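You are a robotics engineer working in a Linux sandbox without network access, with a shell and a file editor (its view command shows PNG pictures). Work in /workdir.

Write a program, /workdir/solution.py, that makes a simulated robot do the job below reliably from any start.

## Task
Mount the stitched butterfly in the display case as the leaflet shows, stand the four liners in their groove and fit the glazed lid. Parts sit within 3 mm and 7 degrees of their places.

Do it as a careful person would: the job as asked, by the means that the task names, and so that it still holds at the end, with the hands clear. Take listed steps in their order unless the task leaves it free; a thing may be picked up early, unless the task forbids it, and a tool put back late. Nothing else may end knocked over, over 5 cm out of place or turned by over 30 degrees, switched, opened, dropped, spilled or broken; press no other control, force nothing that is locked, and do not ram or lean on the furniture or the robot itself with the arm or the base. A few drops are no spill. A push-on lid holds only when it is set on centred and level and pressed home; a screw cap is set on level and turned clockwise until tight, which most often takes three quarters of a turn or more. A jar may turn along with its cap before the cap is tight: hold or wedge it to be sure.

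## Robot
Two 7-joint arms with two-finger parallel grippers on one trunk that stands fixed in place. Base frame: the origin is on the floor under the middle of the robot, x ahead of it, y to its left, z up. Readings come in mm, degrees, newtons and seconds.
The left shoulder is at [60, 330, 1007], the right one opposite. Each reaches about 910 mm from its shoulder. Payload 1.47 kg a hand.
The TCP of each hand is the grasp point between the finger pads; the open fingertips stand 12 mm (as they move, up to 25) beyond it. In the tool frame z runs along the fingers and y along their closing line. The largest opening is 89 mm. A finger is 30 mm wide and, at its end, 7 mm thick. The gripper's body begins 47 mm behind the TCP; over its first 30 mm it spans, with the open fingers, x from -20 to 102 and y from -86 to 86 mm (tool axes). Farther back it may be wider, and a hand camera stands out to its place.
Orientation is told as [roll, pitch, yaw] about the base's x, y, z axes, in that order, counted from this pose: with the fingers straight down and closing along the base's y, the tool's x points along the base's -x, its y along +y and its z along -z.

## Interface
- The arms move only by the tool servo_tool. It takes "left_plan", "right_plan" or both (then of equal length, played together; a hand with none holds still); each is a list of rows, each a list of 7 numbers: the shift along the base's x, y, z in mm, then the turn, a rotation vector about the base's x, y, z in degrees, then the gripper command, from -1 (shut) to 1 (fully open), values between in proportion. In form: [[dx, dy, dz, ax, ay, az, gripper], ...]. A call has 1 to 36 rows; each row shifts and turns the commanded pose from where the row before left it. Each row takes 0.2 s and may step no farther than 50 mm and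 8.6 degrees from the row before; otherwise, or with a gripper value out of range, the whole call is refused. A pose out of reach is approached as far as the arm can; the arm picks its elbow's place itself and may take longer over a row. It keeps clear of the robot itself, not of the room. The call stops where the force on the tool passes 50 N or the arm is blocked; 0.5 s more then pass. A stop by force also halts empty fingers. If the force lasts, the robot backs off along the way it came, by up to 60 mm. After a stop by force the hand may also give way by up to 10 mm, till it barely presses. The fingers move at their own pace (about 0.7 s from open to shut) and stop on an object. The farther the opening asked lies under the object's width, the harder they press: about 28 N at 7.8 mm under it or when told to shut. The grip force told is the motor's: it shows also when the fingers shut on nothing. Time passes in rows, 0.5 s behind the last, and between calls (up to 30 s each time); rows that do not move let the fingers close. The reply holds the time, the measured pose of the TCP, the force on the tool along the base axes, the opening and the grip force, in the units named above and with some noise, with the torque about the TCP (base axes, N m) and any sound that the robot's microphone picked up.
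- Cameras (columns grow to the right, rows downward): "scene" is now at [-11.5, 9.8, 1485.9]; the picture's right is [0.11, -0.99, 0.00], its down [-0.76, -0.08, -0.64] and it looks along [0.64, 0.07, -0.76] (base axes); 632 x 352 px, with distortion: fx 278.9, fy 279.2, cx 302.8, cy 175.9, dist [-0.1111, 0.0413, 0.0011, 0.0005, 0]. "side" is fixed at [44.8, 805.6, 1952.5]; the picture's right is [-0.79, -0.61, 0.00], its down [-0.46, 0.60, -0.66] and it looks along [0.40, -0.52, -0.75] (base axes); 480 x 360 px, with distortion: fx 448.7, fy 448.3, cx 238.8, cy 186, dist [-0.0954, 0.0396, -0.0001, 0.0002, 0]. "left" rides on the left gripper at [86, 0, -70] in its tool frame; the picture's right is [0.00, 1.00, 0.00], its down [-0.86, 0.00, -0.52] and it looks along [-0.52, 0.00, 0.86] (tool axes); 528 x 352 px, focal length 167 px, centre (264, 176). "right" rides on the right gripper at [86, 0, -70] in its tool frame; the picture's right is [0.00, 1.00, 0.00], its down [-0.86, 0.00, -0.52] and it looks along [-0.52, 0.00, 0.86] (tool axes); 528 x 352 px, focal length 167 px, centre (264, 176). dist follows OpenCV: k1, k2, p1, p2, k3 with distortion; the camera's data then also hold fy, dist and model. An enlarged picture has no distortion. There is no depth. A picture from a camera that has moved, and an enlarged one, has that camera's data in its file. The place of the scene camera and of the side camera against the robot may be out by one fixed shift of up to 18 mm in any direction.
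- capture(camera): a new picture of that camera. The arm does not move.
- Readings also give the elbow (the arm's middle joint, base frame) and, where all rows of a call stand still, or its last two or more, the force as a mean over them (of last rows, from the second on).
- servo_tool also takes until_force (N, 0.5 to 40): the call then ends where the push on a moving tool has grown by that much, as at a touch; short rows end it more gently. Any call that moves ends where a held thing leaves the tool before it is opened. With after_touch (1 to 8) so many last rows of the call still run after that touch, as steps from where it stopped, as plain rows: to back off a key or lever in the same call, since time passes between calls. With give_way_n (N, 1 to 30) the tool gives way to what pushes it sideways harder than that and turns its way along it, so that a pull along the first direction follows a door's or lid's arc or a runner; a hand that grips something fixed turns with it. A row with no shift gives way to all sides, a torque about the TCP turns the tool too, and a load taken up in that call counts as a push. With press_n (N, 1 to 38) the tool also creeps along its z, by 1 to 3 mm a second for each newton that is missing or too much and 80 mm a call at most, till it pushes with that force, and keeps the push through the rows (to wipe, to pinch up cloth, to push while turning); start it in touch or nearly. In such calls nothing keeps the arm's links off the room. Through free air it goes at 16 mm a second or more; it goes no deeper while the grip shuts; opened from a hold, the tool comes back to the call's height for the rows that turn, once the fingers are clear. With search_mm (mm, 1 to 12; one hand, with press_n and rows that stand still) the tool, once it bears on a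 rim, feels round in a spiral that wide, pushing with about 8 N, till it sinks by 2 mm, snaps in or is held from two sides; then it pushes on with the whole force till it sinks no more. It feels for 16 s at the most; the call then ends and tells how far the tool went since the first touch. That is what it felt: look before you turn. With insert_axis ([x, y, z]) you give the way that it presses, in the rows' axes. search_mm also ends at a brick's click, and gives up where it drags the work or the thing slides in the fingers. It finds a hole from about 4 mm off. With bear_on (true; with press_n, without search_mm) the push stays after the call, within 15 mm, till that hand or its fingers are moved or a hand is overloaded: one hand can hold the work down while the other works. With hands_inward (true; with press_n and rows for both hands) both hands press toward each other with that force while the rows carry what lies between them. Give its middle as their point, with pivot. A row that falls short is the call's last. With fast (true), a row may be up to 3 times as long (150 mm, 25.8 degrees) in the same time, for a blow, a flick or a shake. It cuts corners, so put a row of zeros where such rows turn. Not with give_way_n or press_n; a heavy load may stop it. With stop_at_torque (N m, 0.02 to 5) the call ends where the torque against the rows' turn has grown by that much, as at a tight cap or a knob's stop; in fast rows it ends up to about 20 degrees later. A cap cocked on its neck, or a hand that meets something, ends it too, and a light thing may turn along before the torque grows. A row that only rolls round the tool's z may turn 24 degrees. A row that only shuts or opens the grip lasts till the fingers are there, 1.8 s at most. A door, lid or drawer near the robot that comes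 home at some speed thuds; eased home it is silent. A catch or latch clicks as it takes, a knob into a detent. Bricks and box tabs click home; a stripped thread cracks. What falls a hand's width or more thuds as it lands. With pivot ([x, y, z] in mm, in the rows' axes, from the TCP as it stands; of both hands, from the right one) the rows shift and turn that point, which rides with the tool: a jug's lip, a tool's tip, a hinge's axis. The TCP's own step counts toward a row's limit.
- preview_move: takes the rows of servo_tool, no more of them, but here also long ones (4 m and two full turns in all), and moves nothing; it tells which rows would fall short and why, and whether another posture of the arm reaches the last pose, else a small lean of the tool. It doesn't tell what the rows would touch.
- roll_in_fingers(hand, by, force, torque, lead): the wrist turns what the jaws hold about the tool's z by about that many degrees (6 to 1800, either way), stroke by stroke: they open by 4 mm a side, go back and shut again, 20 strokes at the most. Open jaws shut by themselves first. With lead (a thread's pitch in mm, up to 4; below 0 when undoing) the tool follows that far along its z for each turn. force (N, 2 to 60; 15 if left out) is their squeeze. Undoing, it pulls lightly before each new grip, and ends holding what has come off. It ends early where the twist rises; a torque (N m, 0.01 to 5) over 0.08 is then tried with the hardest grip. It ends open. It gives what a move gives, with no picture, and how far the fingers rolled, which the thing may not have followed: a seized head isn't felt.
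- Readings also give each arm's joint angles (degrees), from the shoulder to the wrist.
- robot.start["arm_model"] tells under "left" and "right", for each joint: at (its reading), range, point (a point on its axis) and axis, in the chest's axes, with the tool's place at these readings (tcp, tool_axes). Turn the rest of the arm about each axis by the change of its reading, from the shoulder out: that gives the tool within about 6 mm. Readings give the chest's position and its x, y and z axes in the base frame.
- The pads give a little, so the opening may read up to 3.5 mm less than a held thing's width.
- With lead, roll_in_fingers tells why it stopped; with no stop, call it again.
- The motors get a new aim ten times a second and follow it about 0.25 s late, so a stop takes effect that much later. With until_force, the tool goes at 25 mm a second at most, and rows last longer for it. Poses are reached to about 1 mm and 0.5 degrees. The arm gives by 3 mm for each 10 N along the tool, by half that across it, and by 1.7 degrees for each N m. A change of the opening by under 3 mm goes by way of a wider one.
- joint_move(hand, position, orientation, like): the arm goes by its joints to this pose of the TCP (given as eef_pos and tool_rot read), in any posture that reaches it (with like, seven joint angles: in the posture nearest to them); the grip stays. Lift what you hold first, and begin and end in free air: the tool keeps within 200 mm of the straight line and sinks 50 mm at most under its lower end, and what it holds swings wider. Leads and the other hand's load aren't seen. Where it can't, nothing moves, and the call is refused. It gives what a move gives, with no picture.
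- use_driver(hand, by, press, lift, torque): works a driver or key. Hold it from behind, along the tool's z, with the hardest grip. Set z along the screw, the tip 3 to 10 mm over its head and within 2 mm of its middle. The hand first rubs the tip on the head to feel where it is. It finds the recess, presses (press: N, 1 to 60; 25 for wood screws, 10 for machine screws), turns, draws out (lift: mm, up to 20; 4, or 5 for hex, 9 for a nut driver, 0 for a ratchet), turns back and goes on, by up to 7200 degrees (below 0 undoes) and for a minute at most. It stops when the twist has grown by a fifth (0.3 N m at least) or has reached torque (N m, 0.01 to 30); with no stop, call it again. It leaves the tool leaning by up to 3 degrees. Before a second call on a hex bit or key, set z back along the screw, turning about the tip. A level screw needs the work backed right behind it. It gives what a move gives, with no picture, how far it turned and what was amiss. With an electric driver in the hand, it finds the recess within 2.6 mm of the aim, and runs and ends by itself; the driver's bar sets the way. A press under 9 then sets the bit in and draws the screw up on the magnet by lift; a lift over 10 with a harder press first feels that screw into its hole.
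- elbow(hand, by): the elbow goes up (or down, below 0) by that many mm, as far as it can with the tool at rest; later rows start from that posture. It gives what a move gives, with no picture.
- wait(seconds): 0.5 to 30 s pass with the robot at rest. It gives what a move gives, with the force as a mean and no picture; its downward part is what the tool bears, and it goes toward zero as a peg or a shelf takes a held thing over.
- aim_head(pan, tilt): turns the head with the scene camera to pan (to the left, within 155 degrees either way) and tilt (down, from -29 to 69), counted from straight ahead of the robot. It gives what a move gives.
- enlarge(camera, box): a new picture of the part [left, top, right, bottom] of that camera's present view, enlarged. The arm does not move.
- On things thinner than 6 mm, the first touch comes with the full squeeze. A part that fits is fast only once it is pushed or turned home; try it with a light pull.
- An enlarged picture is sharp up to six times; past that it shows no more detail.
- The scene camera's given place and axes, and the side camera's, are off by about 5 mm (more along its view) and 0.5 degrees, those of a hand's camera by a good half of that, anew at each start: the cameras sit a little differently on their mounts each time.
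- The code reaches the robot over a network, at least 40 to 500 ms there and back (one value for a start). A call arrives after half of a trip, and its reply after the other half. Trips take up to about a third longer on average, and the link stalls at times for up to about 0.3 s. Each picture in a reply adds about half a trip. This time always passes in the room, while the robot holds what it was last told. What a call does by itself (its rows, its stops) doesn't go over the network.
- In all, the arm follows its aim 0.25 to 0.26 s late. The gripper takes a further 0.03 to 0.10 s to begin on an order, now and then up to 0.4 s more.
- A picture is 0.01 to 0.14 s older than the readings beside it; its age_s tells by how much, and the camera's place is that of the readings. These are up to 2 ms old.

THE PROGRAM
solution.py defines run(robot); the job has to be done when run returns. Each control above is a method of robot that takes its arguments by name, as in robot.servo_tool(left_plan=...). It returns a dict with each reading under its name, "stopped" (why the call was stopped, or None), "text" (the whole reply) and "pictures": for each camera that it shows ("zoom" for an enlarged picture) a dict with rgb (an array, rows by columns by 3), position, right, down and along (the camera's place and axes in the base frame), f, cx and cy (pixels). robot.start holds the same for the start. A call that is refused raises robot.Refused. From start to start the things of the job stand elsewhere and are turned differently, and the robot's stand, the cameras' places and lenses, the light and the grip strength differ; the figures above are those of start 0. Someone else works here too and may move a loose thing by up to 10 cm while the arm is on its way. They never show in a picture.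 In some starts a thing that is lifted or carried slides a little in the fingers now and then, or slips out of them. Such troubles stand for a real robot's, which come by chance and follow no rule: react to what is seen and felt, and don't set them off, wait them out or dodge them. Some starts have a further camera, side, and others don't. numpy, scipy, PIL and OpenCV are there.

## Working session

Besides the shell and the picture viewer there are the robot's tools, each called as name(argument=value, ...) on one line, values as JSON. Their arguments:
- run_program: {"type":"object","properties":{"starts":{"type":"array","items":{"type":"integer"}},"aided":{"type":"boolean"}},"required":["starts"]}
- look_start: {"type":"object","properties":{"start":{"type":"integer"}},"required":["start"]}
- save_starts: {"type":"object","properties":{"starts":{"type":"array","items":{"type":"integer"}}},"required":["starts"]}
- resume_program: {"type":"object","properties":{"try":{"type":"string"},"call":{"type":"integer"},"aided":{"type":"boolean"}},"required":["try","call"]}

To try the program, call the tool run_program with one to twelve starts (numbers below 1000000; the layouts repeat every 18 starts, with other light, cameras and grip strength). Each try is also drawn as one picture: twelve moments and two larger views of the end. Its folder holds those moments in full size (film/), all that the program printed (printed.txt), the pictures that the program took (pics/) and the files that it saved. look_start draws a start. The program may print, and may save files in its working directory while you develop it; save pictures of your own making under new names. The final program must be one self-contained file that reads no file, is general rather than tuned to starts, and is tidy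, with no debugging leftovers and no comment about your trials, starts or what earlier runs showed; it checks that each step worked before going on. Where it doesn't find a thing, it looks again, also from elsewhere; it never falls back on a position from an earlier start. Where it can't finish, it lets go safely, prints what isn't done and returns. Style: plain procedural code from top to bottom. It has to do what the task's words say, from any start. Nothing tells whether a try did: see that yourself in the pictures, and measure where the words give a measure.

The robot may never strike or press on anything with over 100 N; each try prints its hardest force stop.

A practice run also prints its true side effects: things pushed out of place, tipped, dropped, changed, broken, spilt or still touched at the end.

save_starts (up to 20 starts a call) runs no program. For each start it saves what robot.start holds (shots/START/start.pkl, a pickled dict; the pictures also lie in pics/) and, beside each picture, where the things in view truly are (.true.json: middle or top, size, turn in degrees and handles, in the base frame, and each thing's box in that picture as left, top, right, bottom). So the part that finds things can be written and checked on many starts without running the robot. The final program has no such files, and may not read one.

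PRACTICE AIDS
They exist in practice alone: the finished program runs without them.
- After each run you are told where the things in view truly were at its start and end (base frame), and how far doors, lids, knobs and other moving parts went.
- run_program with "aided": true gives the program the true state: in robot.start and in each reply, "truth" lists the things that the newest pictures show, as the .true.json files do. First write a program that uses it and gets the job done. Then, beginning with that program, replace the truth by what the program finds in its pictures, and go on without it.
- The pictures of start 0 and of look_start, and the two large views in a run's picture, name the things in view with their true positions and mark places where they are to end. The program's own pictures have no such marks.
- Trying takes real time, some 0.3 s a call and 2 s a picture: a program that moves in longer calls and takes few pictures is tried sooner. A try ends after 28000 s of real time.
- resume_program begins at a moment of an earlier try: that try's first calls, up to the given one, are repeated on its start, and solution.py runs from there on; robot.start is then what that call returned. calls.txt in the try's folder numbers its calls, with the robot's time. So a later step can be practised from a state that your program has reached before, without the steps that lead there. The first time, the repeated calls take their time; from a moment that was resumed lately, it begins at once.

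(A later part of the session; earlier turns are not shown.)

```bash
cd /workdir/src; cat 5_find.py
```

```text
# ---------------------------------------------------------------- finding things

FLAT = [10, 10, 0, 0, 0, 8]


def stored_liners():
    return [name for name in LINERS if name not in STATE["at"]]


def outlines(name):
    """What shows of a thing as it now is: shapes with their tones and the solids that cover them."""
    shape = THINGS[name]["shape"]
    if name == "case":
        return [(shape, -1, [solid for part in STATE["mounted"] for solid in solids(part, THINGS[part]["seat"])])]
    if name == "block":
        return [(shape, -1, [carry(THINGS[part]["stand"], slab(THINGS[part]["length"], 12, 0, 38)) for part in stored_liners()])]
    if name == "body":
        return [(shape[:4], -1, shape[4:]), (shape[4:], 0, shape[:4])]
    return [(shape, 0 if name in LINERS else -1, [])]


def follow(name, pose, pics, spread, reach=4):
    """A thing's exact pose from pictures that show it near this pose, or None."""
    if name in WINGS:
        return follow_wing(name, pose, pics)
    pose, share = fit(outlines(name), pose, shaded(pics, [1, 0, 0]) if name == "body" else pics, spread, reach)
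    return pose if share > (0.42 if name == "case" else 0.52) else None


def follow_liner(name, pose, pic):
    """The exact pose of a liner that stands level in line with the hand's camera, or None."""
    slides = np.arange(-10, 10, 0.1)
    end = np.sign(carry(inv(pose), pic["pose"][:3, 3])[0]) * THINGS[name]["length"] / 2
    upper, lower = [project(pic, carry(pose, [[[end + slide, y, z] for y in (-1.5, 0, 1.5)] for slide in slides])) for z in (36, 1)]
    edges = [upper, np.where(lower[..., 1:] < upper[..., 1:], lower, upper)]
    steps = sum(np.sqrt(contrast(pic, pixels, np.array([0, -1.2]), 1).mean(1)) for pixels in edges)
    pose, share = fit([([THINGS[name]["strip"]], 1, [])], pose @ shift(slides[steps.argmax()]), [pic], [0, 1, 0, 0, 0, 0.3], 2.5)
    return pose if share > 0.5 and steps.max() > 5 else None


def survey():
    """A picture of the whole work place, with the arms out of the way."""
    for hand in SIDE:
        park(hand)
    STATE["survey"] = look("scene", box((380, 850), (-600, 600), [STATE["table"]]))


def rough_places(name, expected):
    """Where a large thing may be: where it was last seen, else what looks like it in a survey."""
    if name in STATE["at"]:
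        yield STATE["at"][name]
    for attempt in range(2):
        if attempt or name in STATE["at"]:
            survey()
        found = sightings(name, STATE["survey"], (620, 0), 620)
        yield from sorted(found[:3], key=lambda pose: norm(pose[:2, 3] - expected[:2]))


def is_other(name, pose):
    """Tells whether a pose is just where another thing of the same colour is known to be."""
    return any(norm(middle(other, STATE["at"][other]) - middle(name, pose)) < 15 for other in STATE["at"]
               if other != name and THINGS[other].get("pattern", "-")[0] == THINGS[name]["pattern"][0])


def find_large(name, hand, expected):
    """Finds the case, the lid, the board or the liner block on the table."""
    for guess in rough_places(name, expected):
        pic = look_down(hand, carry(guess, [0, 0, 20]), 170, 250, -20)
        for rough in sightings(name, pic, guess[:3, 3], 130)[:2]:
            spread = FLAT if hand in STATE["calibrated"] else [10, 10, 3, 0, 0, 8]
            pose, share = max((fit(outlines(name), rough @ turn(z=angle), [pic], spread, 16)
                               for angle in ((0, 180) if name == "case" and name not in STATE["at"] else (0,))),
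                              key=lambda result: result[1])
            if share > 0.68 and abs(pose[2, 3] - STATE["table"]) < 15 and not is_other(name, pose):
                STATE["at"][name] = pose
                return pose
    raise Unfinished("the " + name + " isn't to be seen")


def sight_in(camera, name, pics, spread):
    """Works out how a camera really sits, from its pictures of one thing. Tells whether they agree."""
    pose, mount = upright(STATE["at"][name], STATE["table"]), STATE["mount"][camera]

    def placed(change):
        return [{**pic, "pose": nudged(pic["given"], mount + change)} for pic in pics]

    for reach in (10, 6, 4, 2.5, 1.5, 1, 1):
        marks = [edge_marks(*outlines(name)[0], pose, pic, reach) for pic in placed(0)]
        change = solve(lambda change: np.concatenate([edge_misfit(m, nudged(pose, change[6:]), pic) for m, pic
                                                      in zip(marks, placed(change[:6]))]), [5] * 3 + [0.5] * 3 + spread, reach / 5)
        mount, pose = mount + change[:6], nudged(pose, change[6:])
    if min(fit(outlines(name), pose, [pic], [0.01] * 6, 1)[1] for pic in placed(0)) < 0.55:
        return False
    STATE["mount"][camera], STATE["at"][name] = mount, pose
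    STATE["calibrated"].append(camera)
    return True


def calibrate(hand, name):
    """Looks at a thing from several sides to learn how the hand's camera sits."""
    for _ in range(3):
        spot = carry(STATE["at"][name], [0, 0, PAD])
        views = ((140, 250, 20, 10, 60), (110, 150, 30, 0, 0), (130, 190, 0, 12, -60), (130, 170, -70, 40, -120))
        pics = [look_down(hand, spot, *view, swing * SIDE[hand]) for *view, swing in views]
        if sight_in(hand, name, pics, [5, 5, 0, 0, 0, 3]):
            return
        find_large(name, hand, spot)
    raise Unfinished("the " + hand + " camera's pictures don't agree")


def calibrate_head():
    for _ in range(3):
        park("left")
        case = STATE["at"]["case"]
        pic = look("scene", case[:3, 3] + ring(170))
        for rough in sightings("case", pic, case[:3, 3], 50)[:1]:
            STATE["mount"]["scene"] = offset(pic["given"], shift(*case[:2, 3] - rough[:2, 3]) @ pic["pose"])
            if sight_in("scene", "case", [pic], [0] * 6):
                return
        STATE["mount"]["scene"] = np.zeros(6)
        find_large("case", "left", case[:3, 3])
    raise Unfinished("the head camera doesn't show the case")


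def two_views(hand, target):
    swing = np.degrees(np.arctan2(*(target - shoulder(hand))[1::-1]))
    return [look_down(hand, target, 52, 160, ahead, tilt, swing) for ahead, tilt in ((-10, 14), (75, 4))]


def identify_wing(names, guess):
    """Takes a close look at what may be one of these wings and learns its stitching. Gives its name and pose, or None."""
    face = guess @ shift(z=THINGS[names[0]]["top"] + 3)
    pics = two_views("left", face[:3, 3])
    face = surface(pics, face, ring(22))
    found = read_wing(pics[0], face, names) if face is not None else None
    if found:
        learn_wing(*found, pics[0])
    return found


def recognise_wing(name, guess):
    """Looks from all sides at what may be a learnt wing. Gives its name and pose, or None."""
    spot = carry(guess, [0, 0, 22])
    pics = [look_down("left", spot, 50, 140, 110, 0, swing) for swing in (90, 0, -90, -180)]
    for pic in pics:
        pose = match_wing(name, spot, pic)
        pose = pose if pose is None else follow_wing(name, pose, pics)
        if pose is not None:
            return name, pose
    return None


def raised(pose, height, pic):
    """A pose moved along its line of sight to this height over the table."""
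    sight = pose[:3, 3] - pic["pose"][:3, 3]
    return shift(*sight * (STATE["table"] + height - pose[2, 3]) / sight[2]) @ pose


def best_fit(results):
    return max(results, key=lambda result: result[1])


def identify_body(guess, wide):
    """Takes a close look at what may be the body, standing or lying. Gives its name and pose, or None."""
    axis = guess @ shift(z=THINGS["body"]["pattern"][4])
    pics = shaded(two_views("left", raised(axis, 22, wide)[:3, 3]), [1, 0, 0])
    spindle_only = [(THINGS["body"]["shape"][:3], -1, [])]
    pose, _ = best_fit(fit(spindle_only, raised(axis, height, wide) @ turn(z=angle) @ shift(0, 2.5, -28), pics, [5, 5, 5, 8, 0, 8], 10)
                       for angle in (90, -90) for height in (6, 20, 34))
    pose, share = best_fit(fit(outlines("body"), pose @ shift(z=28) @ turn(y=roll) @ shift(z=-28), pics, [2, 2, 2, 3, 8, 3], 2.5)
                           for roll in range(-120, 121, 15))
    if lean(pose) < 6:
        pose, share = fit(outlines("body"), upright(pose @ shift(z=28)) @ shift(z=-28), pics, [5, 5, 6, 0, 0, 10], 2.5)
    return ("body", pose) if share > 0.6 else None


def search_places(name):
    """Where to look for a part: where it was last, on its way from where it came, and around the case."""
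    case, places = STATE["at"]["case"], []
    if name in STATE["at"]:
        last, first = STATE["at"][name][:3, 3], STATE["home"][name][:3, 3]
        places = [last + (first - last) * min(1, back / (norm(first - last) + 1)) for back in (50, 170)]
    places += [carry(case, [x, y, 0]) for x, y in ((-250, 0), (-130, -50), (-250, 120), (0, 0), (-380, -40), (150, 0))]
    return [np.r_[place[:2], STATE["table"] + 20] for place in places]


def find_part(names):
    """Looks from several places for one of these parts of the butterfly, and notes its pose."""
    refused = []
    for number, place in enumerate(search_places(names[0])):
        pic = look_down("left", place, 190, 300, 0)
        for guess in sorted(sightings(names[0], pic, place, 200)[:3], key=lambda pose: norm(pose[:3, 3] - place)):
            if is_other(names[0], guess) or sum(norm(guess[:3, 3] - spot) < 15 for spot in refused) > 1:
                continue
            found = (identify_body(guess, pic) if names == ["body"] else recognise_wing(names[0], guess)
                     if names[0] in STATE["stitches"] else identify_wing(names, guess))
            if found:
                STATE["at"][found[0]] = found[1]
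                STATE["home"].setdefault(*found)
                return
            refused.append(guess[:3, 3])
    raise Unfinished("the " + names[0] + " isn't to be seen")


def known_liners(but):
    """The solids of the liners that stand in the block or in the case."""
    poses = {name: STATE["at"]["block"] @ THINGS[name]["stand"] for name in stored_liners()}
    poses.update({name: STATE["at"]["case"] @ THINGS[name]["seat"] for name in LINERS if name in STATE["mounted"]})
    return [corners(name, pose) for name, pose in poses.items() if name != but]


def three_views(place, radius):
    hand = "left" if place[1] > 60 else "right"
    return [look_down(hand, place, radius, 220, *view) for view in ((-30, 20, 0), (70, 4, 0), (70, 4, -70 * SIDE[hand]))]


def find_loose_liner(name):
    length, others = THINGS[name]["length"], known_liners(name)
    for place in search_places(name):
        pics, results, tried = three_views(place, 145), [], []
        for pose, score in liner_guesses(name, pics):
            centre = middle(name, pose)
            if len(tried) > 4 or score < 0.7:
                break
            if all(norm(centre - spot) > 6 for spot in tried) and all(gap(centre[None], other) > 4 for other in others):
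                tried.append(centre)
                pose = pose @ shift(z=37) @ turn(x=180) if pose[2, 2] < 0 else pose
                upper = box((-length / 2, length / 2), [3 * np.sign(pose[2, 1])], (1, 36)) if lean(pose) > 50 else THINGS[name]["strip"]
                pose, share = fit([([slab(length, 6, 0.3, 36.7)], 0, []), ([upper], 0, [])], pose,
                                  shaded(pics, [-0.7, 0, 1.7]), [5] * 6, 2.5)
                results.append((pose, (share + score) / 2))
        if results and best_fit(results)[1] > 0.74:
            return best_fit(results)[0]
    raise Unfinished("the " + name + " isn't to be seen")


def find_loose_lid():
    for place in search_places("lid"):
        pics = three_views(place, 180)
        results = [fit(outlines("lid"), raised(guess @ shift(z=16), height, pics[0]) @ shift(z=-16), pics, [10, 10, 10, 6, 6, 8], 16)
                   for guess in sightings("lid", pics[0], place, 150)[:2] + [upright(STATE["at"]["case"])] for height in (20, 35, 50)]
        results = [(pose, share) for pose, share in results if share > 0.55 and not is_other("lid", pose)]
        if results:
            return best_fit(results)[0]
    raise Unfinished("the lid isn't to be seen")


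def find(name):
    """Notes where a part is now."""
    at = STATE["at"]
    if name in stored_liners():
        at[name] = STATE["home"][name] = find_large("block", "right", at["block"][:3, 3]) @ THINGS[name]["stand"]
    elif name in LINERS:
        at[name] = find_loose_liner(name)
    elif name == "lid" and name not in STATE["home"]:
        STATE["home"][name] = find_large("lid", "right", at["lid"][:3, 3])
    elif name == "lid":
        at[name] = find_loose_lid()
    else:
        find_part([name])
```

```bash
cd /workdir/src; cat 6_hold.py
```

```text
# ---------------------------------------------------------------- taking hold; a grip is a hand's pose in a thing's frame and a width

def holding(tips, width):
    """The hand's pose whose fingertips lie at this pose when they hold something so wide."""
    return tips @ shift(z=finger_length(width))


def both_ways(tips, width):
    return [(holding(tips, width) @ turn(z=angle), width) for angle in (0, 180)]


def easiest(hands, grips, poses):
    """Of these hands and grips, the pair that suits all of a thing's poses best."""
    return min(product(hands, grips), key=lambda pair: sum(strain(pair[0], pose @ pair[1][0]) for pose in poses))


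def close_on(hand, goal, width):
    """Leads the open fingers straight in to a pose and shuts them. Tells whether they hold something so wide."""
    if move(hand, [goal], step=4, until_force=5) and norm(offset(hand_pose(hand), goal)[:3]) > 1.3:
        move(hand, [goal], step=2, until_force=4)
    if norm(offset(hand_pose(hand), goal)[:3]) < 3.5:
        set_fingers(hand, width - 9)
        if abs(opening(hand) - width + 0.5) < 3:
            return True
        set_fingers(hand, width + 10)
    move(hand, [hand_pose(hand) @ shift(z=30)], step=10, rest=0)
    return False


def held_at(hand, pose, grip):
    """Where a thing from this pose lies in a hand's frame, now that the fingers have centred it."""
    return shift(0, *(inv(hand_pose(hand)) @ pose @ grip)[1:3, 3]) @ inv(grip)


def take_hold(name, hand, grip, width, usual=True):
    """Closes the hand on a thing, after a last look at it if it stands as usual. Tells whether it holds it."""
    pose = STATE["at"][name]
    make_ready(hand)
    if not travel(hand, pose @ grip @ shift(z=20 if usual else 55), width + 13):
        park(hand)
        return False
    if usual:
        pose = follow(name, pose, [look_at(hand, name, pose)], [10, 5, 0, 5, 0, 4] if name in LINERS else FLAT, 6)
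        if pose is None:
            return False
        STATE["at"][name] = pose
    settle(hand, pose @ grip @ shift(z=16 if usual else 25), [[0, 0, -25]], 1.2)
    return close_on(hand, pose @ grip, width)


def grasps(name, hand):
    move(hand, [], rest=1)
    return opening(hand) > max(STATE["width"][hand], 0) + 2.5


def skin(solid):
    """Points along the edges of a convex solid."""
    edges = {tuple(sorted(pair)) for face in ConvexHull(solid).simplices for pair in combinations(face, 2)}
    return np.vstack([np.linspace(solid[one], solid[two], int(norm(solid[one] - solid[two]) / 1.5) + 2) for one, two in edges])


def pinches(name):
    """The places where fingers from above get a firm hold on a thing as it lies: a cost, the tips' frame and the width."""
    pose, found = STATE["at"][name], []
    points = np.unique(np.vstack([skin(solid) for solid in THINGS[name]["shape"]]).round(1), axis=0)
    closings = [turn(y=90)] + [turn(z=angle) for angle in range(0, 180, 15 if name in WINGS else 90)]
    for frame in [closing @ turn(x=pitch) for closing in closings for pitch in range(0, 360, 15)]:
        if lean(pose @ frame) > 40:
            continue
        x, y, z = carry(inv(frame), points).T
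        centre = middle(name, inv(frame))
        for across, depth in product(np.arange(y.min() - 10, y.max() + 10, 8 if name in LINERS else 3), (4.7, 7, 11, 16, 23)):
            tip = z[np.abs(y - across) < 16].max() - depth
            within = np.minimum(16 - np.abs(y - across), z - tip)
            low, high = x[within > -2].min(), x[within > -2].max()
            sides = [np.c_[y, z, within][(within > 2.5) & (np.abs(x - end) < 0.5)] for end in (low, high)]
            if high - low > 70 or min(map(len, sides)) == 0:
                continue
            skew = norm(sides[0][:, None, :2] - sides[1][:, :2], axis=2).min() / (high - low)
            firm = min(min(side[:, 2].max(), 6) + 0.25 * min(norm(np.ptp(side[:, :2], axis=0)), 12) for side in sides)
            if skew < 0.3:
                found.append((9 - firm + 10 * skew + abs(across - centre[1]) / 25, frame @ shift((low + high) / 2, across, tip), high - low))
    return found


def surroundings(name):
    """The solids of all that stands around a thing."""
    at = STATE["at"]
    around = [carry(at["case"], slab(190, 160, 0, PAD))] + known_liners(name)
    return around + [solid for other in at if other != name and other not in LINERS for solid in solids(other, at[other])]


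def hand_solids(pose, width):
    return gripper(pose, width + 13) + gripper(pose, width)[:2] + housing(pose)


def relays(name, first):
    """The series of grips by which a thing can go from hand to hand, from this grip to its usual one."""
    thing = THINGS[name]
    for between, last in product([[]] + [[grip] for grip in both_ways(*thing["heel"])], both_ways(thing["grip"], thing["width"])):
        series = [first, *between, last]
        if all(crowding(hand_solids(*one), hand_solids(*two), 2) + crowding(housing(one[0]), housing(two[0]), 25) == 0
               for one, two in zip(series, series[1:])):
            yield series


def meeting(giver, own, other):
    """Where a thing is handed over between these two poses of the hands in its frame: how awkward that is, and its pose."""
    level, options = np.eye(4), []
    level[:3, :3] = Rotation.align_vectors([0, SIDE[giver], 0], own[:3, 2] - other[:3, 2])[0].as_matrix()
    for spin in range(0, 360, 10):
        pose = shift(STATE["edge"] + 115, 0, STATE["table"] + 180) @ turn(y=spin) @ level @ shift(*-carry(other, [0, 0, -25]))
        options.append((sum(2 * abs(hand[0, 2]) + hand[0, 2] + 8 * max(0, -hand[2, 2]) + (1 - hand[0, 1]) ** 2
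                            for hand in (pose @ own, pose @ other)), pose))
    return min(options, key=lambda option: option[0])


def plan_pick(name):
    """The hand that picks up a thing which doesn't stand as usual, and the grips that lead to the one for mounting it."""
    thing, pose, around = THINGS[name], STATE["at"][name], surroundings(name)
    seat, options, plans = STATE["at"]["case"] @ thing["seat"], [], []
    for cost, tips, width in [(-2, thing["grip"], thing["width"])] + (pinches(name) if "heel" in thing else []):
        for grip in both_ways(tips, width):
            hand = pose @ grip[0]
            spare = np.vstack(hand_solids(hand, width))[:, 2].min() - STATE["table"]
            if spare > 0.5 and lean(hand) < 42:
                again = sum(norm(offset(grip[0], earlier)) < 12 for earlier in STATE["tried"].get(name, []))
                options.append((cost + (lean(hand) / 20) ** 2 + max(0, 2.5 - spare) + 4 * again, tips is thing["grip"], grip))
    for cost, usual, grip in sorted(options, key=lambda option: option[0]):
        if plans and cost > min(plan[0] for plan in plans):
            break
        cost += 4 * crowding(hand_solids(pose @ grip[0], grip[1]), around, 2)
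        if plans and cost > min(plan[0] for plan in plans):
            continue
        for series, hand in product([[grip]] if usual else list(relays(name, grip)), SIDE):
            last = hand if len(series) % 2 else OTHER[hand]
            effort = strain(hand, pose @ grip[0]) + strain(last, seat @ series[-1][0]) + 3 * (last != thing["hand"])
            passing = sum(2 + meeting(giver, one[0], two[0])[0] for giver, one, two in zip((hand, OTHER[hand]), series, series[1:]))
            plans.append((cost + passing + effort / 3, hand, series))
    if not plans:
        raise Unfinished("the " + name + " lies where the fingers can't get hold of it")
    return min(plans, key=lambda plan: plan[0])[1:]


def hand_over(name, giver, own, grip, width):
    """Passes a thing that one hand holds at the pose own to the other hand. Gives its pose in that hand's frame, or None."""
    taker = OTHER[giver]
    pose = meeting(giver, own, grip)[1]
    if contorted(giver) and lean(hand_pose(giver)) < 45:
        park(giver)
    travel(giver, pose @ own, clear=150, step=25)
    pose = hand_pose(giver) @ inv(own)
    if not grasps(name, giver) or not travel(taker, pose @ grip @ shift(z=80), width + 13):
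        return None
    for _ in range(3):
        move(taker, [pose @ grip @ shift(z=30)], width + 13, step=12)
        pics = [look_at(hand, name, pose) for hand in SIDE]
        seen = follow(name, pose, without(pics, [solid for pic in pics for solid in pic["blockers"]]), [2, 2, 2, 3, 3, 3], 2.5)
        STATE["at"][name] = pose = pose if seen is None else seen
        settle(taker, pose @ grip @ shift(z=24), [[0, 0, -25]], 1)
        if close_on(taker, pose @ grip, width):
            held = held_at(taker, pose, grip)
            set_fingers(giver, opening(giver) + 10)
            move(giver, [hand_pose(giver) @ shift(z=30), hand_pose(giver) @ shift(z=100)], step=15)
            return held
        if not grasps(name, giver):
            break
    move(taker, [hand_pose(taker) @ shift(z=70)], step=15)
    return None


def pick_up(name):
    """Lifts a part and gets it into its usual grip. Gives the hand and the part's pose in its frame, or None twice."""
    thing, pose = THINGS[name], STATE["at"][name]
    usual = lean(pose) < 12 and name not in STATE["tried"]
    if usual:
        hand, *series = easiest([thing["hand"]], both_ways(thing["grip"], thing["width"]), [pose, STATE["at"]["case"] @ thing["seat"]])
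    else:
        hand, series = plan_pick(name)
    if not take_hold(name, hand, *series[0], usual):
        STATE["tried"].setdefault(name, []).append(series[0][0])
        return None, None
    held = held_at(hand, STATE["at"][name], series[0][0])
    move(hand, [hand_pose(hand) @ shift(z=14)], step=3, rest=0)
    if not usual:
        rise(hand, 50)
    for grip in series[1:]:
        passed = hand_over(name, hand, inv(held), *grip) if grasps(name, hand) else None
        if passed is None:
            STATE["tried"].setdefault(name, []).append(series[0][0])
            park(OTHER[hand])
            set_down(name, hand, held)
            return None, None
        hand, held = OTHER[hand], passed
    if len(series) > 1:
        park(OTHER[hand])
        travel(hand, upright(hand_pose(hand)), step=25)
        make_ready(hand)
    return hand, held


def set_down(name, hand, held):
    """Lays what a hand may still hold back where it came from, and opens the hand."""
    if grasps(name, hand):
        travel(hand, upright(hand_pose(hand)), step=25)
        home = STATE["home"][name]
        goal = home @ inv(held)
        if lean(goal) > 40 or strain(hand, goal) > 25:
            goal = upright(hand_pose(hand))
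            goal = shift(*middle(name, home) - middle(name, goal @ held)) @ goal
        goal = shift(z=STATE["table"] + 50 - corners(name, goal @ held)[:, 2].min()) @ goal
        travel(hand, goal, clear=goal[2, 3] - STATE["table"], step=20)
        rise(hand, -52, 4, until_force=4)
    STATE["at"][name] = hand_pose(hand) @ held
    STATE["tried"].setdefault(name, [])
    set_fingers(hand, opening(hand) + 8)
    move(hand, [hand_pose(hand) @ shift(z=45)], step=8, rest=0)
```

```bash
cd /workdir/src; cat 7_job.py
```

```text
# ---------------------------------------------------------------- making room

def feel(hand, spot, force, within):
    """Lowers the shut fingers onto a spot, given as a pose. Gives how much higher they met something, or None."""
    goal = holding(spot, 0)
    travel(hand, shift(z=within + 2) @ goal, 0, clear=goal[2, 3] + within + 2 - STATE["table"])
    if move(hand, [shift(z=-within - force / 2) @ goal], step=2, until_force=force):
        return None
    return hand_pose(hand)[2, 3] + 0.3 - goal[2, 3]


def measure_table():
    """Learns the table's height by touching the lid."""
    for _ in range(3):
        lid = find_large("lid", "right", np.array([STATE["edge"] + 150, -350]))
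        spots = [lid @ shift(0, side * 75.5, THINGS["lid"]["top"]) @ turn(z=angle) for side in (-1, 1) for angle in (0, 180)]
        higher = feel("right", min(spots, key=lambda spot: strain("right", spot)), 4, 12)
        rise("right", 40)
        if higher is not None and abs(higher) < 10:
            STATE["table"] = lid[2, 3] + higher
            return
    raise Unfinished("the lid isn't to be felt")


def near(pose, goal, within):
    return norm(pose[:2, 3] - goal[:2, 3]) < within and abs(wrapped(heading(pose) - heading(goal), 180)) < within / 2


def slide(name, hands, grips, way):
    """Drags a thing along the table through these poses, and looks whether it got there."""
    for _ in range(5):
        pose = STATE["at"][name]
        if near(pose, way[-1], 10):
            return
        goals = [goal @ turn(z=180 * round((heading(pose) - heading(goal)) / 180)) for goal in way]
        hand, (grip, width) = easiest(hands, grips, [pose, goals[-1]])
        if take_hold(name, hand, grip, width):
            pose = STATE["at"][name]
            held = inv(hand_pose(hand)) @ pose
            move(hand, [upright(goal, pose[2, 3]) @ inv(held) for goal in goals], step=5, until_force=15)
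            STATE["at"][name] = pose = upright(hand_pose(hand) @ held, pose[2, 3])
            set_fingers(hand, width + 8)
            rise(hand, 45)
            pose = follow(name, pose, [look_at(hand, name, pose)], FLAT, 6)
            if pose is not None:
                STATE["at"][name] = pose
                continue
        find_large(name, hand, STATE["at"][name][:3, 3])
    raise Unfinished("the " + name + " can't be slid")


def wall_grips(height, angles, width=10):
    """Grips on the walls of the case or the lid; the angle 0 stands for the front wall."""
    return [grip for angle in angles for along in (-50, 0, 50) for grip in both_ways(
        turn(z=angle) @ shift(along, width / 2 - (95 if angle % 180 else 80), height) @ turn(z=90), width)]


def work_place(case, block):
    """A place for the case, nearer to the robot, where the hands reach all of it."""
    place = shift(-45, min(0, block[1, 3] - case[1, 3]) - 8) @ case
    while place[0, 3] > STATE["edge"] + 98 and min(
            spare_reach(thing["hand"], holding(place @ thing["seat"] @ thing["grip"], thing["width"]))
            for thing in THINGS.values() if "seat" in thing) < 40:
        place = shift(-5) @ place
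    return place


def fetch_case(hands):
    place = STATE["place"]
    grips = wall_grips(22, [0], 16.5 if "near liner" in STATE["mounted"] else 10)
    slide("case", hands, grips, [shift(STATE["at"]["case"][0, 3] - place[0, 3] - 10) @ place, place])


def make_room():
    """Slides the lid and the liner block to the right and draws the case forward."""
    survey()
    STATE["edge"] = front_edge(STATE["survey"])
    measure_table()
    calibrate("right", "lid")
    case = find_large("case", "right", np.array([STATE["edge"] + 280, 0]))
    block = find_large("block", "right", carry(case, [0, -170, 0]))
    lid = STATE["at"]["lid"]
    STATE["home"], STATE["place"] = {"case": case, "block": block}, work_place(case, block)
    nearer = min(0, corners("case", case)[:, 0].min() - corners("block", block)[:, 0].max() - 14)
    aside = shift(nearer, corners("case", STATE["place"])[:, 1].min() - corners("block", block)[:, 1].max() - 25) @ block
    room = corners("block", aside)[:, 1].min() - corners("lid", lid)[:, 1].max()
    slide("lid", ["right"], wall_grips(19, (0, 90, 180, 270), 9), [shift(min(0, STATE["edge"] + 125 - lid[0, 3]), min(0, room - 30)) @ lid])
    slide("block", ["right"], both_ways(shift(0, -18, 30) @ turn(z=90), 6), [shift(nearer) @ block, aside])
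    fetch_case(["right"])
    calibrate("left", "case")
    calibrate_head()


def find_parts():
    """Finds the board and the parts of the butterfly, and learns the wings' stitching."""
    find_large("board", "left", carry(STATE["at"]["case"], [-250, 0, 0]))
    for group in (WINGS[:2], WINGS[:2], WINGS[2:], WINGS[2:], ["body"]):
        find_part([name for name in group if name not in STATE["at"]])


# ---------------------------------------------------------------- mounting

def watch(name, hand, pose, spread):
    """Looks at a thing at the case, and at the case, and notes where they are. Tells whether both were seen."""
    case = STATE["at"]["case"]
    head = [look("scene", carry(case, ring(135) + [0, 0, 30]))] if name == "lid" else []
    if spread == "liner":
        pose = follow_liner(name, pose, look_at(hand, name, pose))
    elif spread:
        pose = follow(name, pose, [look_at(hand, name, pose)] + head, spread, 2.5 if name in LINERS else 10)
    if pose is None:
        return False
    STATE["at"][name] = pose
    case = follow("case", case, without([look_at(hand, "case", case)] + head, solids(name, pose)), FLAT, 6)
    if case is None:
        return False
    STATE["at"]["case"] = case
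    return True


def hover(name, hand, held, spot):
    """Brings the held thing over a spot in the case. Gives its pose in the hand's frame, or None if it or the case is lost."""
    for _ in range(4):
        travel(hand, shift(z=8) @ STATE["at"]["case"] @ spot @ inv(held), clear=50 - held[2, 3], step=20)
        spread = [6] * 6 if THINGS[name]["kind"] in ("wing", "lid") else None
        if not grasps(name, hand) or not watch(name, hand, hand_pose(hand) @ held, spread):
            return None
        held = inv(hand_pose(hand)) @ STATE["at"][name]
        if np.abs(offset(shift(z=8) @ STATE["at"]["case"] @ spot, STATE["at"][name])).max() < 3.5:
            return held
    return None


def gauge(name, hand, held, spot):
    """Stands the held thing on a level spot in the case, which shows how it sits in the fingers."""
    held = hover(name, hand, held, spot)
    if held is None:
        return None
    settle(hand, shift(z=8) @ STATE["at"]["case"] @ spot @ inv(held), [held[:3, 3]], 1)
    if rise(hand, -20, 2, until_force=8) or not grasps(name, hand):
        return None
    pose = upright(hand_pose(hand) @ held, STATE["table"] + spot[2, 3])
    if not watch(name, hand, pose, "liner" if name in LINERS else None):
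        return None
    held = inv(hand_pose(hand)) @ STATE["at"][name]
    rise(hand, THINGS[name]["rim"] - spot[2, 3] + 3)
    return held


def insert(name, hand, held):
    """Lowers the held thing into its seat. Tells whether it went in."""
    thing = THINGS[name]
    seat, short = thing["seat"], 3 if name == "body" else 0
    inward = -np.sign(np.r_[seat[:2, 3], 0]) * (name in LINERS)
    entry = shift(*1.5 * inward) @ upright(seat, thing["rim"])
    for attempt in range(4):
        if name in LINERS:
            held = gauge(name, hand, held, shift(*-8.25 * inward) @ upright(seat, WALL))
        elif name == "body":
            held = gauge(name, hand, held, shift(0, -13, PAD))
        else:
            held = hover(name, hand, held, entry)
        if held is None:
            return False
        case = STATE["at"]["case"]
        settle(hand, shift(z=2) @ case @ entry @ inv(held), carry(held, thing["foot"]), 0.4 if thing["rim"] == PAD else 0.6)
        if name not in LINERS or (rise(hand, PAD + 4 - thing["rim"], 2, until_force=5) and move(
                hand, [case @ shift(*-0.7 * inward) @ upright(seat, PAD + 3) @ inv(held)], step=1)):
            floor = (case @ seat @ inv(held))[2, 3]
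            rise(hand, floor + 1.5 * short - 4 - hand_pose(hand)[2, 3], 1.5, until_force=20)
            if hand_pose(hand)[2, 3] > floor + short + 2.5 and name not in LINERS:
                move(hand, [], rest=5, press_n=12, search_mm=2 + attempt)
            if hand_pose(hand)[2, 3] < floor + short + 2.5:
                return True
        rise(hand, (case @ entry @ inv(held))[2, 3] + 8 - hand_pose(hand)[2, 3])
    return False


def press_home(name, hand):
    """Presses on a thing's top with shut fingers. Tells whether the top is at the right height."""
    thing, heights = THINGS[name], []
    for x, y in ((0, 75.5), (-90.5, 0), (90.5, 0), (0, -75.5)) if name == "lid" else ((0, 0),):
        spot = upright(hand_pose(hand))
        spot[:3, 3] = carry(STATE["at"]["case"] @ thing["seat"], [x, y, thing["top"]])
        heights.append(feel(hand, spot, 15, 9))
    rise(hand, 35)
    return all(higher is not None and abs(higher) < 2 for higher in heights)


def in_place(name):
    error = offset(STATE["at"]["case"] @ THINGS[name]["seat"], STATE["at"][name])
    return norm(error[:3]) < 2.5 and norm(error[3:]) < 5


def is_seated(name, hand):
    """Looks whether a thing that was let go sits in its place."""
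    spread = {"liner": [0, 2, 0, 0, 0, 2], "body": [3, 3, 0, 0, 3, 3]}.get(THINGS[name]["kind"], [3] * 6)
    return watch(name, hand, STATE["at"]["case"] @ THINGS[name]["seat"], spread) and in_place(name)


def mount(name):
    """Puts a part into its place in the case."""
    thing = THINGS[name]
    for attempt in range(7):
        if attempt or name not in STATE["home"]:
            find(name)
        if in_place(name):
            break
        hand, held = pick_up(name)
        if held is None:
            continue
        if insert(name, hand, held):
            STATE["at"][name] = hand_pose(hand) @ held
            STATE["tried"].setdefault(name, [])
            set_fingers(hand, thing["width"] + 5)
            rise(hand, 35, 7)
            if (name in WINGS and is_seated(name, hand)) or (press_home(name, hand) and is_seated(name, hand)):
                break
        else:
            rise(hand, 20)
            set_down(name, hand, held)
            find_large("case", hand, STATE["place"][:3, 3])
            if not near(STATE["at"]["case"], STATE["place"], 25):
                fetch_case(SIDE)
    else:
        raise Unfinished("the " + name + " doesn't go in")
    STATE["mounted"].append(name)


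def push(name, hand, tips, goal):
    """Pushes a thing along the table with two spread fingers, whose tips touch it at this pose in its frame."""
    pose, grip = STATE["at"][name], holding(tips, 70)
    make_ready(hand)
    travel(hand, pose @ grip @ shift(0, -8, 65), 70)
    if move(hand, [pose @ grip @ shift(0, -8, 0)], step=5, until_force=8):
        move(hand, [pose @ grip, upright(goal, pose[2, 3]) @ grip], step=5, until_force=20)
        STATE["at"][name] = upright(hand_pose(hand) @ inv(grip), pose[2, 3])
    move(hand, [hand_pose(hand) @ shift(0, -8, 0), hand_pose(hand) @ shift(0, -8, 65)], step=15)


def put_back():
    home = STATE["home"]
    push("case", "right", shift(0, -80 - 16, 6), home["case"])
    find_large("block", "right", STATE["at"]["block"][:3, 3])
    push("block", "right", shift(95 + 16, 0, 4) @ turn(z=90), home["block"])
    find_large("block", "right", STATE["at"]["block"][:3, 3])
    park("right")


def begin(robot):
    STATE.update(robot=robot, read=dict(robot.start), table=740.0, calibrated=[], at={}, mounted=[], stitches={}, tried={},
                 mount={camera: np.zeros(6) for camera in ("left", "right", "scene")}, width={hand: 89 for hand in SIDE})
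    STATE["whole"] = {hand: read_picture(robot.start["pictures"][hand], hand) for hand in SIDE}
    STATE["wrist"] = {hand: inv(hand_pose(hand)) @ STATE["whole"][hand]["given"] for hand in SIDE}
    order("aim_head", pan=0, tilt=50)
    STATE["whole"]["scene"] = read_picture(order("capture", camera="scene")["pictures"]["scene"], "scene")


def run(robot):
    begin(robot)
    try:
        make_room()
        find_parts()
        job()
    except Unfinished as reason:
        print("Not done:", reason)


def job():
    for name in [*WINGS, "body", *LINERS, "lid"]:
        if name not in STATE["mounted"]:
            mount(name)
    put_back()
```

```bash
cd /workdir/dev; ls; cat build.py; cat debug.py; cat trace.txt; cat dropper.py e7.py; cat lib.py; cat lo.sh lg.sh lq.sh; cat ed.py; cat v4.py
```

```text
E0.pkl
E1.pkl
E2.pkl
E3.pkl
base.py
build.py
cal006.npy
debug.py
dropper.py
drops.py
e1.py
e2.py
e3.py
e4.py
e5.py
e6.py
e7.py
ed.py
edge_strength.txt
layouts.pkl
lg.sh
lib.py
lo.sh
lq.sh
mont.py
mount006.npy
p1.py
t1.py
t10.py
t11.py
t12.py
t13.py
t14.py
t2.py
t20.py
t21.py
t22.py
t3.py
t30.py
t31.py
t32.py
t33.py
t4.py
t5.py
t6.py
t7.py
t8.py
t9.py
tools.py
trace.txt
v1.py
v2.py
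v3.py
v4.py
wings.pkl
import sys, glob, pickle, base64, zlib
src=''.join(open(f).read() for f in sorted(glob.glob('/workdir/src/[0-9]_*.py')))
if len(sys.argv)>1 and sys.argv[1]=='final':
    open('/workdir/solution.py','w').write(src); sys.exit()
res='';n=0;code=''
if len(sys.argv)>2 and sys.argv[1]=='exp': code=open(sys.argv[2]).read()
elif len(sys.argv)>2:   # build.py run call [code]
    n=int(sys.argv[2]); st=pickle.load(open(glob.glob(f'/workdir/runs/{sys.argv[1]}*/state{n:03d}.pkl')[0],'rb'))
    for w in st['whole'].values(): w['shape']=w['gray'].shape; w.pop('rgb',None); w.pop('gray')
    for s in st['stitches'].values(): s['looks']=s['looks']
    res=base64.b85encode(zlib.compress(pickle.dumps(st))).decode(); code=open(sys.argv[3]).read() if len(sys.argv)>3 else 'job()'
tr=open('/workdir/dev/trace.txt').read().split()
open('/workdir/solution.py','w').write(src+f'\n_RESUME={res!r}\n_RESUME_N={n}\n_RESUME_CODE={code!r}\n_TRACE={tr!r}\n'+open('/workdir/dev/debug.py').read())


# ======== debug add-on (not part of the final program)
import pickle as _pk, time as _tm, traceback as _tb
np.set_printoptions(precision=2, suppress=True, linewidth=200)
_D = {"n": 0, "k": 0, "depth": 0}
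_log = open("log.txt", "w")
def LOG(*a): print(f"[{_D['n']}]" + " " * _D["depth"], *a, file=_log, flush=True)
def SH(T): return "None" if T is None else f"({T[0,3]:.1f},{T[1,3]:.1f},{T[2,3]:.1f}|{heading(T):.1f},{lean(T):.1f})"
def _fmt(v):
    if isinstance(v, np.ndarray) and v.shape == (4, 4): return SH(v)
    if isinstance(v, (tuple, list)): return "[" + ",".join(_fmt(x) for x in v[:3]) + "]"
    if isinstance(v, dict): return "pic"
    if isinstance(v, np.ndarray) and v.size > 6: return "arr"
    if isinstance(v, (float, np.floating)): return f"{v:.2f}"
    return str(v)[:60]
_order = order
def order(control, **a):
    try: r = _order(control, **a)
    except STATE["robot"].Refused as e: LOG("  REFUSED", control, a.get("hand"), np.round(a.get("position", 0)), np.round(a.get("orientation", 0)), str(e)[:200]); raise
    _D["n"] += 1
    if r.get("time_s", 0) > _D.get("cap", 1e9): raise RuntimeError("time cap")
    if control == "servo_tool":
        h = "left" if "left_plan" in a else "right"; rows = np.array(a[h + "_plan"])
        extra = [l for l in r["text"].split("\n") if any(w in l.lower() for w in ("sound", "click", "thud", "short", "search", "felt", "stop", "slid", "left the"))]
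        LOG("  .", h[0], len(rows), rows[:, :3].sum(0).round(1), f"g{(rows[-1,6]+1)*44.5:.0f}", {k: v for k, v in a.items() if "plan" not in k} or "", SH(hand_pose(h)), "F", r[h + "_wrist_force"], "M", r[h + "_moment"], "w", r[h + "_width"], r[h + "_gripper_force"], "J", [int(j) for j in r[h + "_joint angles"]], *[e.replace("the force on the tool changed by as much as was asked; the commanded pose now lies on the row's line, as far along as the tool got", "TOUCH")[:260] for e in extra])
    elif control not in ("enlarge",): LOG("  .", control, r.get("stopped") or "", STATE["read"].get(a.get("hand", "") + "_joint angles", ""), SH(hand_pose(a["hand"])) if "hand" in a else "", "t", STATE["read"]["time_s"])
    if "truth" in r and control == "enlarge":
        ch = []
        for t in r["truth"]:
            if "centre" in t and "yaw" in t:
                key = (t["name"], tuple(t["centre"]), t["yaw"], t["tilt"])
                if key not in _D.setdefault("seen", set()): _D["seen"].add(key); ch.append(f"{t['name']}{[int(x) for x in t['centre']]}y{t['yaw']:.0f}t{t['tilt']}")
        if ch: LOG("  T", *ch)
    return r
_look = look
def look(camera, points):
    p = _look(camera, points); p["n"] = _D["n"]; p["camera"] = camera
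    _pk.dump({k: v for k, v in p.items() if k not in ("rgb", "gray")}, open(f"look{_D['n']:03d}.pkl", "wb")); return p
def _overlay(tag, shape, pose, pics):
    ims = []
    for p in pics[:2]:
        im = np.ascontiguousarray(p["rgb"].astype(np.uint8)[:, :, ::-1])
        for ss, col in ((p["blockers"], (255, 0, 255)), ([carry(pose, s) for s in shape], (0, 255, 0))):
            for s in ss: cv2.polylines(im, [(np.clip(hull(p, s)[1], -3000, 3000) * 16).astype(np.int32)], True, col, 1, cv2.LINE_AA, 4)
        ims.append(im)
    _D["k"] += 1
    cv2.imwrite(f"ov{_D['n']:03d}_{_D['k']:03d}_{tag}.jpg", np.hstack([np.pad(i, ((0, max(j.shape[0] for j in ims) - i.shape[0]), (0, 0), (0, 0))) for i in ims]), [cv2.IMWRITE_JPEG_QUALITY, 88])
_fit = fit
def fit(outs, pose, pics, spread, reach):
    out = _fit(outs, pose, pics, spread, reach); shape = [s for o in outs for s in o[0]]
    tag = next((n.replace(" ", "") for n, t in THINGS.items() if t["shape"] is outs[0][0]), "")
    if tag:
        LOG("  fit", tag, [p.get("n") for p in pics], SH(out[0]), "d", offset(pose, out[0]), f"share {out[1]:.2f}")
        if reach > 1 and (out[1] > 0.5 or reach < 10): _overlay(tag, shape, out[0], pics)
    return out
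def _trace(name):
    f = globals()[name]
    def g(*a, **k):
        LOG(">", name, *[_fmt(x) for x in a]); _D["depth"] += 1
        if name in _CHECK: _pk.dump({k2: v for k2, v in STATE.items() if k2 not in ("robot", "read", "survey")}, open(f"state{_D['n']:03d}.pkl", "wb"))
        try: r = f(*a, **k)
        finally: _D["depth"] -= 1
        if r is not None or name in ("hover", "gauge", "follow_wing", "surface", "read_wing"): LOG("<", name, _fmt(r), offset(np.eye(4), r) if name in ("hover", "gauge") and r is not None else offset(STATE["at"]["case"] @ THINGS[a[0]]["seat"], STATE["at"][a[0]]) if name == "is_seated" else "")
        if name == "sight_in": LOG(STATE["mount"][a[0]], SH(STATE["at"][a[1]]))
        return r
    globals()[name] = g
_CHECK = ("mount", "put_back", "make_room", "pick_up", "find_part", "find_loose_liner", "find_loose_lid")
for _n in _TRACE:
    if _n in globals(): _trace(_n)
_run = run
def run(robot):
    t0 = _tm.time()
    try:
        if _RESUME:
            import base64, zlib
            STATE.update(_pk.loads(zlib.decompress(base64.b85decode(_RESUME))), robot=robot, read=dict(robot.start))
            for c, w in STATE["whole"].items(): w["gray"] = np.zeros(w.pop("shape"))
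            _D["n"] = _RESUME_N
            order("servo_tool", left_plan=[[0] * 6 + [float(np.clip(STATE["width"]["left"] / 44.5 - 1, -1, 1))]])
            exec(_RESUME_CODE, globals())
        elif _RESUME_CODE: begin(robot); exec(_RESUME_CODE, globals())
        else: _run(robot)
    except Exception:
        LOG(_tb.format_exc()); print(_tb.format_exc()[-300:])
    print("calls", _D["n"], "real", int(_tm.time() - t0), "sim", STATE["read"].get("time_s"), "mounted", len(STATE["mounted"]))
make_room find_parts find_large slide take_hold calibrate calibrate_head mount find_part identify_body identify_wing recognise_wing find_loose_liner find_loose_lid plan_pick hand_over pick_up set_down hover gauge insert press_home is_seated put_back push feel measure_table
STATE.setdefault("tried", {})
DROPS = {}
_hover = hover
def hover(name, hand, held, spot):
    if name not in DROPS: return _hover(name, hand, held, spot)
    frac = DROPS.pop(name)
    a = hand_pose(hand); a[2, 3] = STATE["table"] + 50 - held[2, 3]
    b = STATE["at"]["case"] @ spot @ inv(held); b[2, 3] = a[2, 3]
    move(hand, [a], step=20, rest=0)
    rows = rows_between(hand, a, b, 20); k = int(frac * len(rows))
    g = lambda w: float(np.clip(w / 44.5 - 1, -1, 1))
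    order("servo_tool", **{hand + "_plan": [[*map(float, r), g(THINGS[name]["width"] + (14 if i >= k else -9))] for i, r in enumerate(rows[:k + 5])][:36]})
    set_fingers(hand, STATE["width"][hand])
    LOG("DROP", name, round(frac, 2))
    return None
def lay(name, x, y, rx, ry, yaw, up=10):
    if name not in STATE["home"]: find(name)
    hand, held = pick_up(name)
    if held is None: return
    pose = shift(x, y, 0) @ turn(z=yaw - 90) @ turn(rx, ry)
    pose = shift(z=STATE["table"] + up - min(corners(name, pose)[:, 2].min(), np.vstack(gripper(pose @ inv(held), THINGS[name]["width"] + 25))[:, 2].min())) @ pose
    travel(hand, pose @ inv(held), clear=120, step=30)
    set_fingers(hand, THINGS[name]["width"] + 25)
    move(hand, [hand_pose(hand) @ shift(z=60)], step=20)
    STATE["at"][name] = pose; STATE["tried"][name] = []
    LOG("DROP", name)
    find(name)
STATE.setdefault("tried", {})
DROPS = {}
_hover = hover
def hover(name, hand, held, spot):
    if name not in DROPS: return _hover(name, hand, held, spot)
    frac = DROPS.pop(name)
    a = hand_pose(hand); a[2, 3] = STATE["table"] + 50 - held[2, 3]
    b = STATE["at"]["case"] @ spot @ inv(held); b[2, 3] = a[2, 3]
    move(hand, [a], step=20, rest=0)
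    rows = rows_between(hand, a, b, 20); k = int(frac * len(rows))
    g = lambda w: float(np.clip(w / 44.5 - 1, -1, 1))
    order("servo_tool", **{hand + "_plan": [[*map(float, r), g(THINGS[name]["width"] + (14 if i >= k else -9))] for i, r in enumerate(rows[:k + 5])][:36]})
    set_fingers(hand, STATE["width"][hand])
    LOG("DROP", name, round(frac, 2))
    return None
def lay(name, x, y, rx, ry, yaw, up=10):
    if name not in STATE["home"]: find(name)
    hand, held = pick_up(name)
    if held is None: return
    pose = shift(x, y, 0) @ turn(z=yaw - 90) @ turn(rx, ry)
    pose = shift(z=STATE["table"] + up - min(corners(name, pose)[:, 2].min(), np.vstack(gripper(pose @ inv(held), THINGS[name]["width"] + 25))[:, 2].min())) @ pose
    travel(hand, pose @ inv(held), clear=120, step=30)
    set_fingers(hand, THINGS[name]["width"] + 25)
    move(hand, [hand_pose(hand) @ shift(z=60)], step=20)
    STATE["at"][name] = pose; STATE["tried"][name] = []
    LOG("DROP", name)
    find(name)
try:
    make_room(); find_parts()
    rng = np.random.default_rng(int(abs(STATE["home"]["case"][0, 3] * 70)))
    for n in list(rng.choice(WINGS, 2, replace=False)) + ["body", rng.choice(LINERS + ["lid"])]: DROPS[str(n)] = rng.uniform(0.1, 0.8)
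    job()
except Unfinished as e: LOG("UNFINISHED", e); print("UNFINISHED", e)
import glob, pickle, os, sys
for _f in sorted(glob.glob('/workdir/src/[0-9]_*.py')): exec(compile(open(_f).read(),_f,'exec'))
np.set_printoptions(precision=2,suppress=True,linewidth=160)
STATE['mount']={k:np.zeros(6) for k in('left','right','scene')}
def lp(path,cam='left'):
    d=pickle.load(open('/workdir/runs/'+path+'.pkl','rb')); p=read_picture(d,cam); p['r']=d.get('r'); p['raw']=d['rgb']; return p
def draw(pic,items,scale=1.5,marks=None):
    im=cv2.resize(np.ascontiguousarray(pic.get('raw',pic['rgb']).astype(np.uint8)[:,:,::-1]),None,fx=scale,fy=scale,interpolation=cv2.INTER_CUBIC)
    for shape,pose in items:
        for s in shape:
            _,c,_=hull(pic,carry(pose,s)); cv2.polylines(im,[(((c+.5)*scale-.5)*16).astype(np.int32)],True,(0,255,0),1,cv2.LINE_AA,4)
    for m in marks or []:
        for p in m['found']: cv2.circle(im,tuple((((p+.5)*scale-.5)).round().astype(int)),1,(0,0,255),-1)
    return im
def sheet(name,ims,cols,maxw=1600):
    H=max(i.shape[0] for i in ims); W=max(i.shape[1] for i in ims); rows=-(-len(ims)//cols)
    m=np.zeros((H*rows,W*cols,3),np.uint8)
    for k,im in enumerate(ims):
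        if im.ndim==2: im=np.dstack([im]*3)
        m[k//cols*H:k//cols*H+im.shape[0],k%cols*W:k%cols*W+im.shape[1]]=im
    if m.shape[1]>maxw: s=maxw/m.shape[1]; m=cv2.resize(m,None,fx=s,fy=s,interpolation=cv2.INTER_AREA)
    cv2.imwrite('/workdir/pics/'+name+'.png',m)
def show(T): return f"({T[0,3]:.2f},{T[1,3]:.2f},{T[2,3]:.2f}) yaw {heading(T):.2f} lean {lean(T):.2f}"
def u8(v): return np.nan_to_num(v).clip(0,255).astype(np.uint8)[:,:,::-1].copy()
def handpose(r,h):
    T=shift(*r[h+'_eef_pos']); T[:3,:3]=Rotation.from_euler('xyz',r[h+'_tool_rot'],degrees=True).as_matrix(); return T@turn(z=90)
def gridded(pic,T,half,step,every=5,crop=None):
    v=u8(plan_view(pic,T,plan_grid(half,step))); n=round(half/step); o=v.copy()
    for t in range(-int(half//every)*every,int(half)+1,every):
        k=int(round(n+t/step)); c=(0,0,255) if t==0 else (0,200,0); cv2.line(o,(k,0),(k,2*n),c,1); cv2.line(o,(0,k),(2*n,k),c,1)
    return cv2.addWeighted(v,.6,o,.4,0)
def fit_shape(make,g,gs,views,reaches,tone=-1,verbose=True):
    """views: list of [pose,pics,spread]"""
    g=np.array(g,float); n=len(g)
    for reach in reaches:
        S=make(g); V=np.vstack(S); D=np.stack([(np.vstack(make(g+e*1e-3))-V)/1e-3 for e in np.eye(n)],-1)
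        starts=np.cumsum([0]+[len(s) for s in S])
        def dP(P):
            out=[]
            for q in P:
                best=None
                for s0,s in zip(starts,S):
                    a=s[:,None];b=s[None];d=b-a;t=((q-a)*d).sum(-1)/((d*d).sum(-1)+1e-9);e=norm(a+d*t[...,None]-q,axis=-1)+(t<0)+(t>1)
                    i,j=np.unravel_index(e.argmin(),e.shape)
                    if best is None or e[i,j]<best[0]: best=(e[i,j],D[s0+i]*(1-t[i,j])+D[s0+j]*t[i,j])
                out.append(best[1])
            return np.array(out).reshape(-1,3,n)
        M=[[(m,dP(m['points']),p) for p in ps for m in [edge_marks(S,T,p,reach,tone)]] for T,ps,_ in views]
        def mis(v): return np.concatenate([edge_misfit({**m,'points':m['points']+j@v[:n]},nudged(views[k][0],v[n+6*k:n+6*k+6]),p) for k in range(len(views)) for m,j,p in M[k]])
        v=solve(mis,np.r_[gs,np.concatenate([w[2] for w in views])],reach/6); g=g+v[:n]
        for k,w in enumerate(views): w[0]=nudged(w[0],v[n+6*k:n+6*k+6])
        if verbose: print(reach,g,np.median(abs(mis(v))).round(3))
    return g
def fingers(hand,w):
    tip=np.interp(w,[0,22,44,62,89],[24.6,25,23.8,20.8,12])
    return [carry(hand,s) for side in(-1,1) for s in(box((side*w/2,side*(w/2+6.5)),(-16,16),(-tip,40-tip)),box((side*w/2,side*(w/2+13)),(-9,9),(7-tip,45-tip)),
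        np.vstack([box((side*w/2,side*(w/2+16)),(-10,10),(40-tip,)),box((side*(w/2+5),side*(w/3+58)),(-10,10),(70-tip,))]))]
def block_own(p,h):
    p['blockers']=fingers(handpose(p['r'],h),p['r'][h+'_width']); return p
import json
def lh(path,cam='left'):
    d=json.load(open(path[:-4]+'.json')); d['rgb']=cv2.imread(path)[:,:,::-1].copy(); p=read_picture(d,cam); p['raw']=d['rgb']; return p
def zooms(run): return sorted(glob.glob(f'/workdir/runs/{run}/pics/*zoom*.png'))
def looks(run):
    """call number -> picture, as the program had it"""
    out={}
    for f,z in zip(sorted(glob.glob(f'/workdir/runs/{run}*/look*.pkl'),key=lambda s:int(s.split('look')[-1][:-4])),sorted(glob.glob(f'/workdir/runs/{run}*/pics/*zoom*.png'),key=lambda s:int(s.split('/')[-1].split('_')[0]))):
        d=pickle.load(open(f,'rb')); raw=cv2.imread(z)[:,:,::-1].copy(); rgb=cv2.GaussianBlur(raw.astype(np.float32),(0,0),0.6)
        out[d['n']]={**d,'raw':raw,'rgb':rgb,'gray':rgb.mean(2)}
    return out
def state(run,n): return pickle.load(open(glob.glob(f'/workdir/runs/{run}*/state{n:03d}.pkl')[0],'rb'))
def recal(L,mount):
    for p in L.values(): p['pose']=nudged(p['given'],mount[p['camera']])
#!/bin/bash
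# outline of a run: no moves, no fits
grep -v "  \. \| fit \| T \|> feel\|< feel\|> take_hold\|> gauge\|> hover\|> find_large\|> plan_pick\|> pick_up\|> press_home\|> is_seated\|> insert" /workdir/runs/$1/log.txt | awk -v a=${2:-0} -v b=${3:-9999} '{n=$1; gsub(/[\[\]]/,"",n); if (n+0>=a && n+0<=b) print}' | sed -E 's/ +/ /g' | cut -c1-${W:-130}
#!/bin/bash
# lg.sh run from to : compact log
awk -v a=${2:-0} -v b=${3:-99999} '{n=substr($1,2)+0; if(n>=a&&n<=b)print}' /workdir/runs/$1*/log.txt | sed -E 's/ +/ /g; s/ M \[[^]]*\]//; s/, /,/g; s/\{.until_force.: ([0-9]+)\}/uf\1/; s/ d \[[^]]*\]//' | cut -c1-${W:-210}
#!/bin/bash
W=${W:-230} /workdir/dev/lg.sh $1 $2 $3 | sed -E 's/ J \[[^]]*\]//; s/stopped in row [0-9]+ \((left|right) hand\): //' | grep -v "fit .*share 0.[0-4]"
def sub(f,a,b,c=1):
    f='/workdir/src/'+f if '/' not in f else f
    s=open(f).read(); assert a in s,(f,a); open(f,'w').write(s.replace(a,b,c))
from lib import *
L=looks('020_start28'); STATE.update(state('020_start28',116)); name='right hind wing'
T=L[157]['hand']@shift(-1.5,3.2,-29.3)@turn(z=90)
for ks in ([157],[158],[157,158]):
    P=follow_wing(name,T,[L[k] for k in ks]); print(ks,offset(T,P),middle(name,P))
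for run,n,name,ks,spot in (('020_start29',98,'left hind wing',range(160,169),[604.6,136.7,762]),('020_start18',127,'right hind wing',range(190,198),[555.6,182.1,762]),('020_start22',98,'left hind wing',range(270,279),[494.7,122.8,762])):
    L=looks(run); STATE.update(state(run,[int(f[-7:-4]) for f in sorted(glob.glob(f'/workdir/runs/{run}/state*.pkl'))][1])); pics=[L[k] for k in ks if k in L]
    for p in pics:
        P=match_wing(name,np.array(spot),p); print(run,p['n'],P is not None and (show(P),middle(name,P),(lambda Q:Q is not None and middle(name,Q))(follow_wing(name,P,pics))))
L=looks('020_start28'); sheet('a',[draw(L[k],[],1) for k in (618,620,622,633)],2)
```

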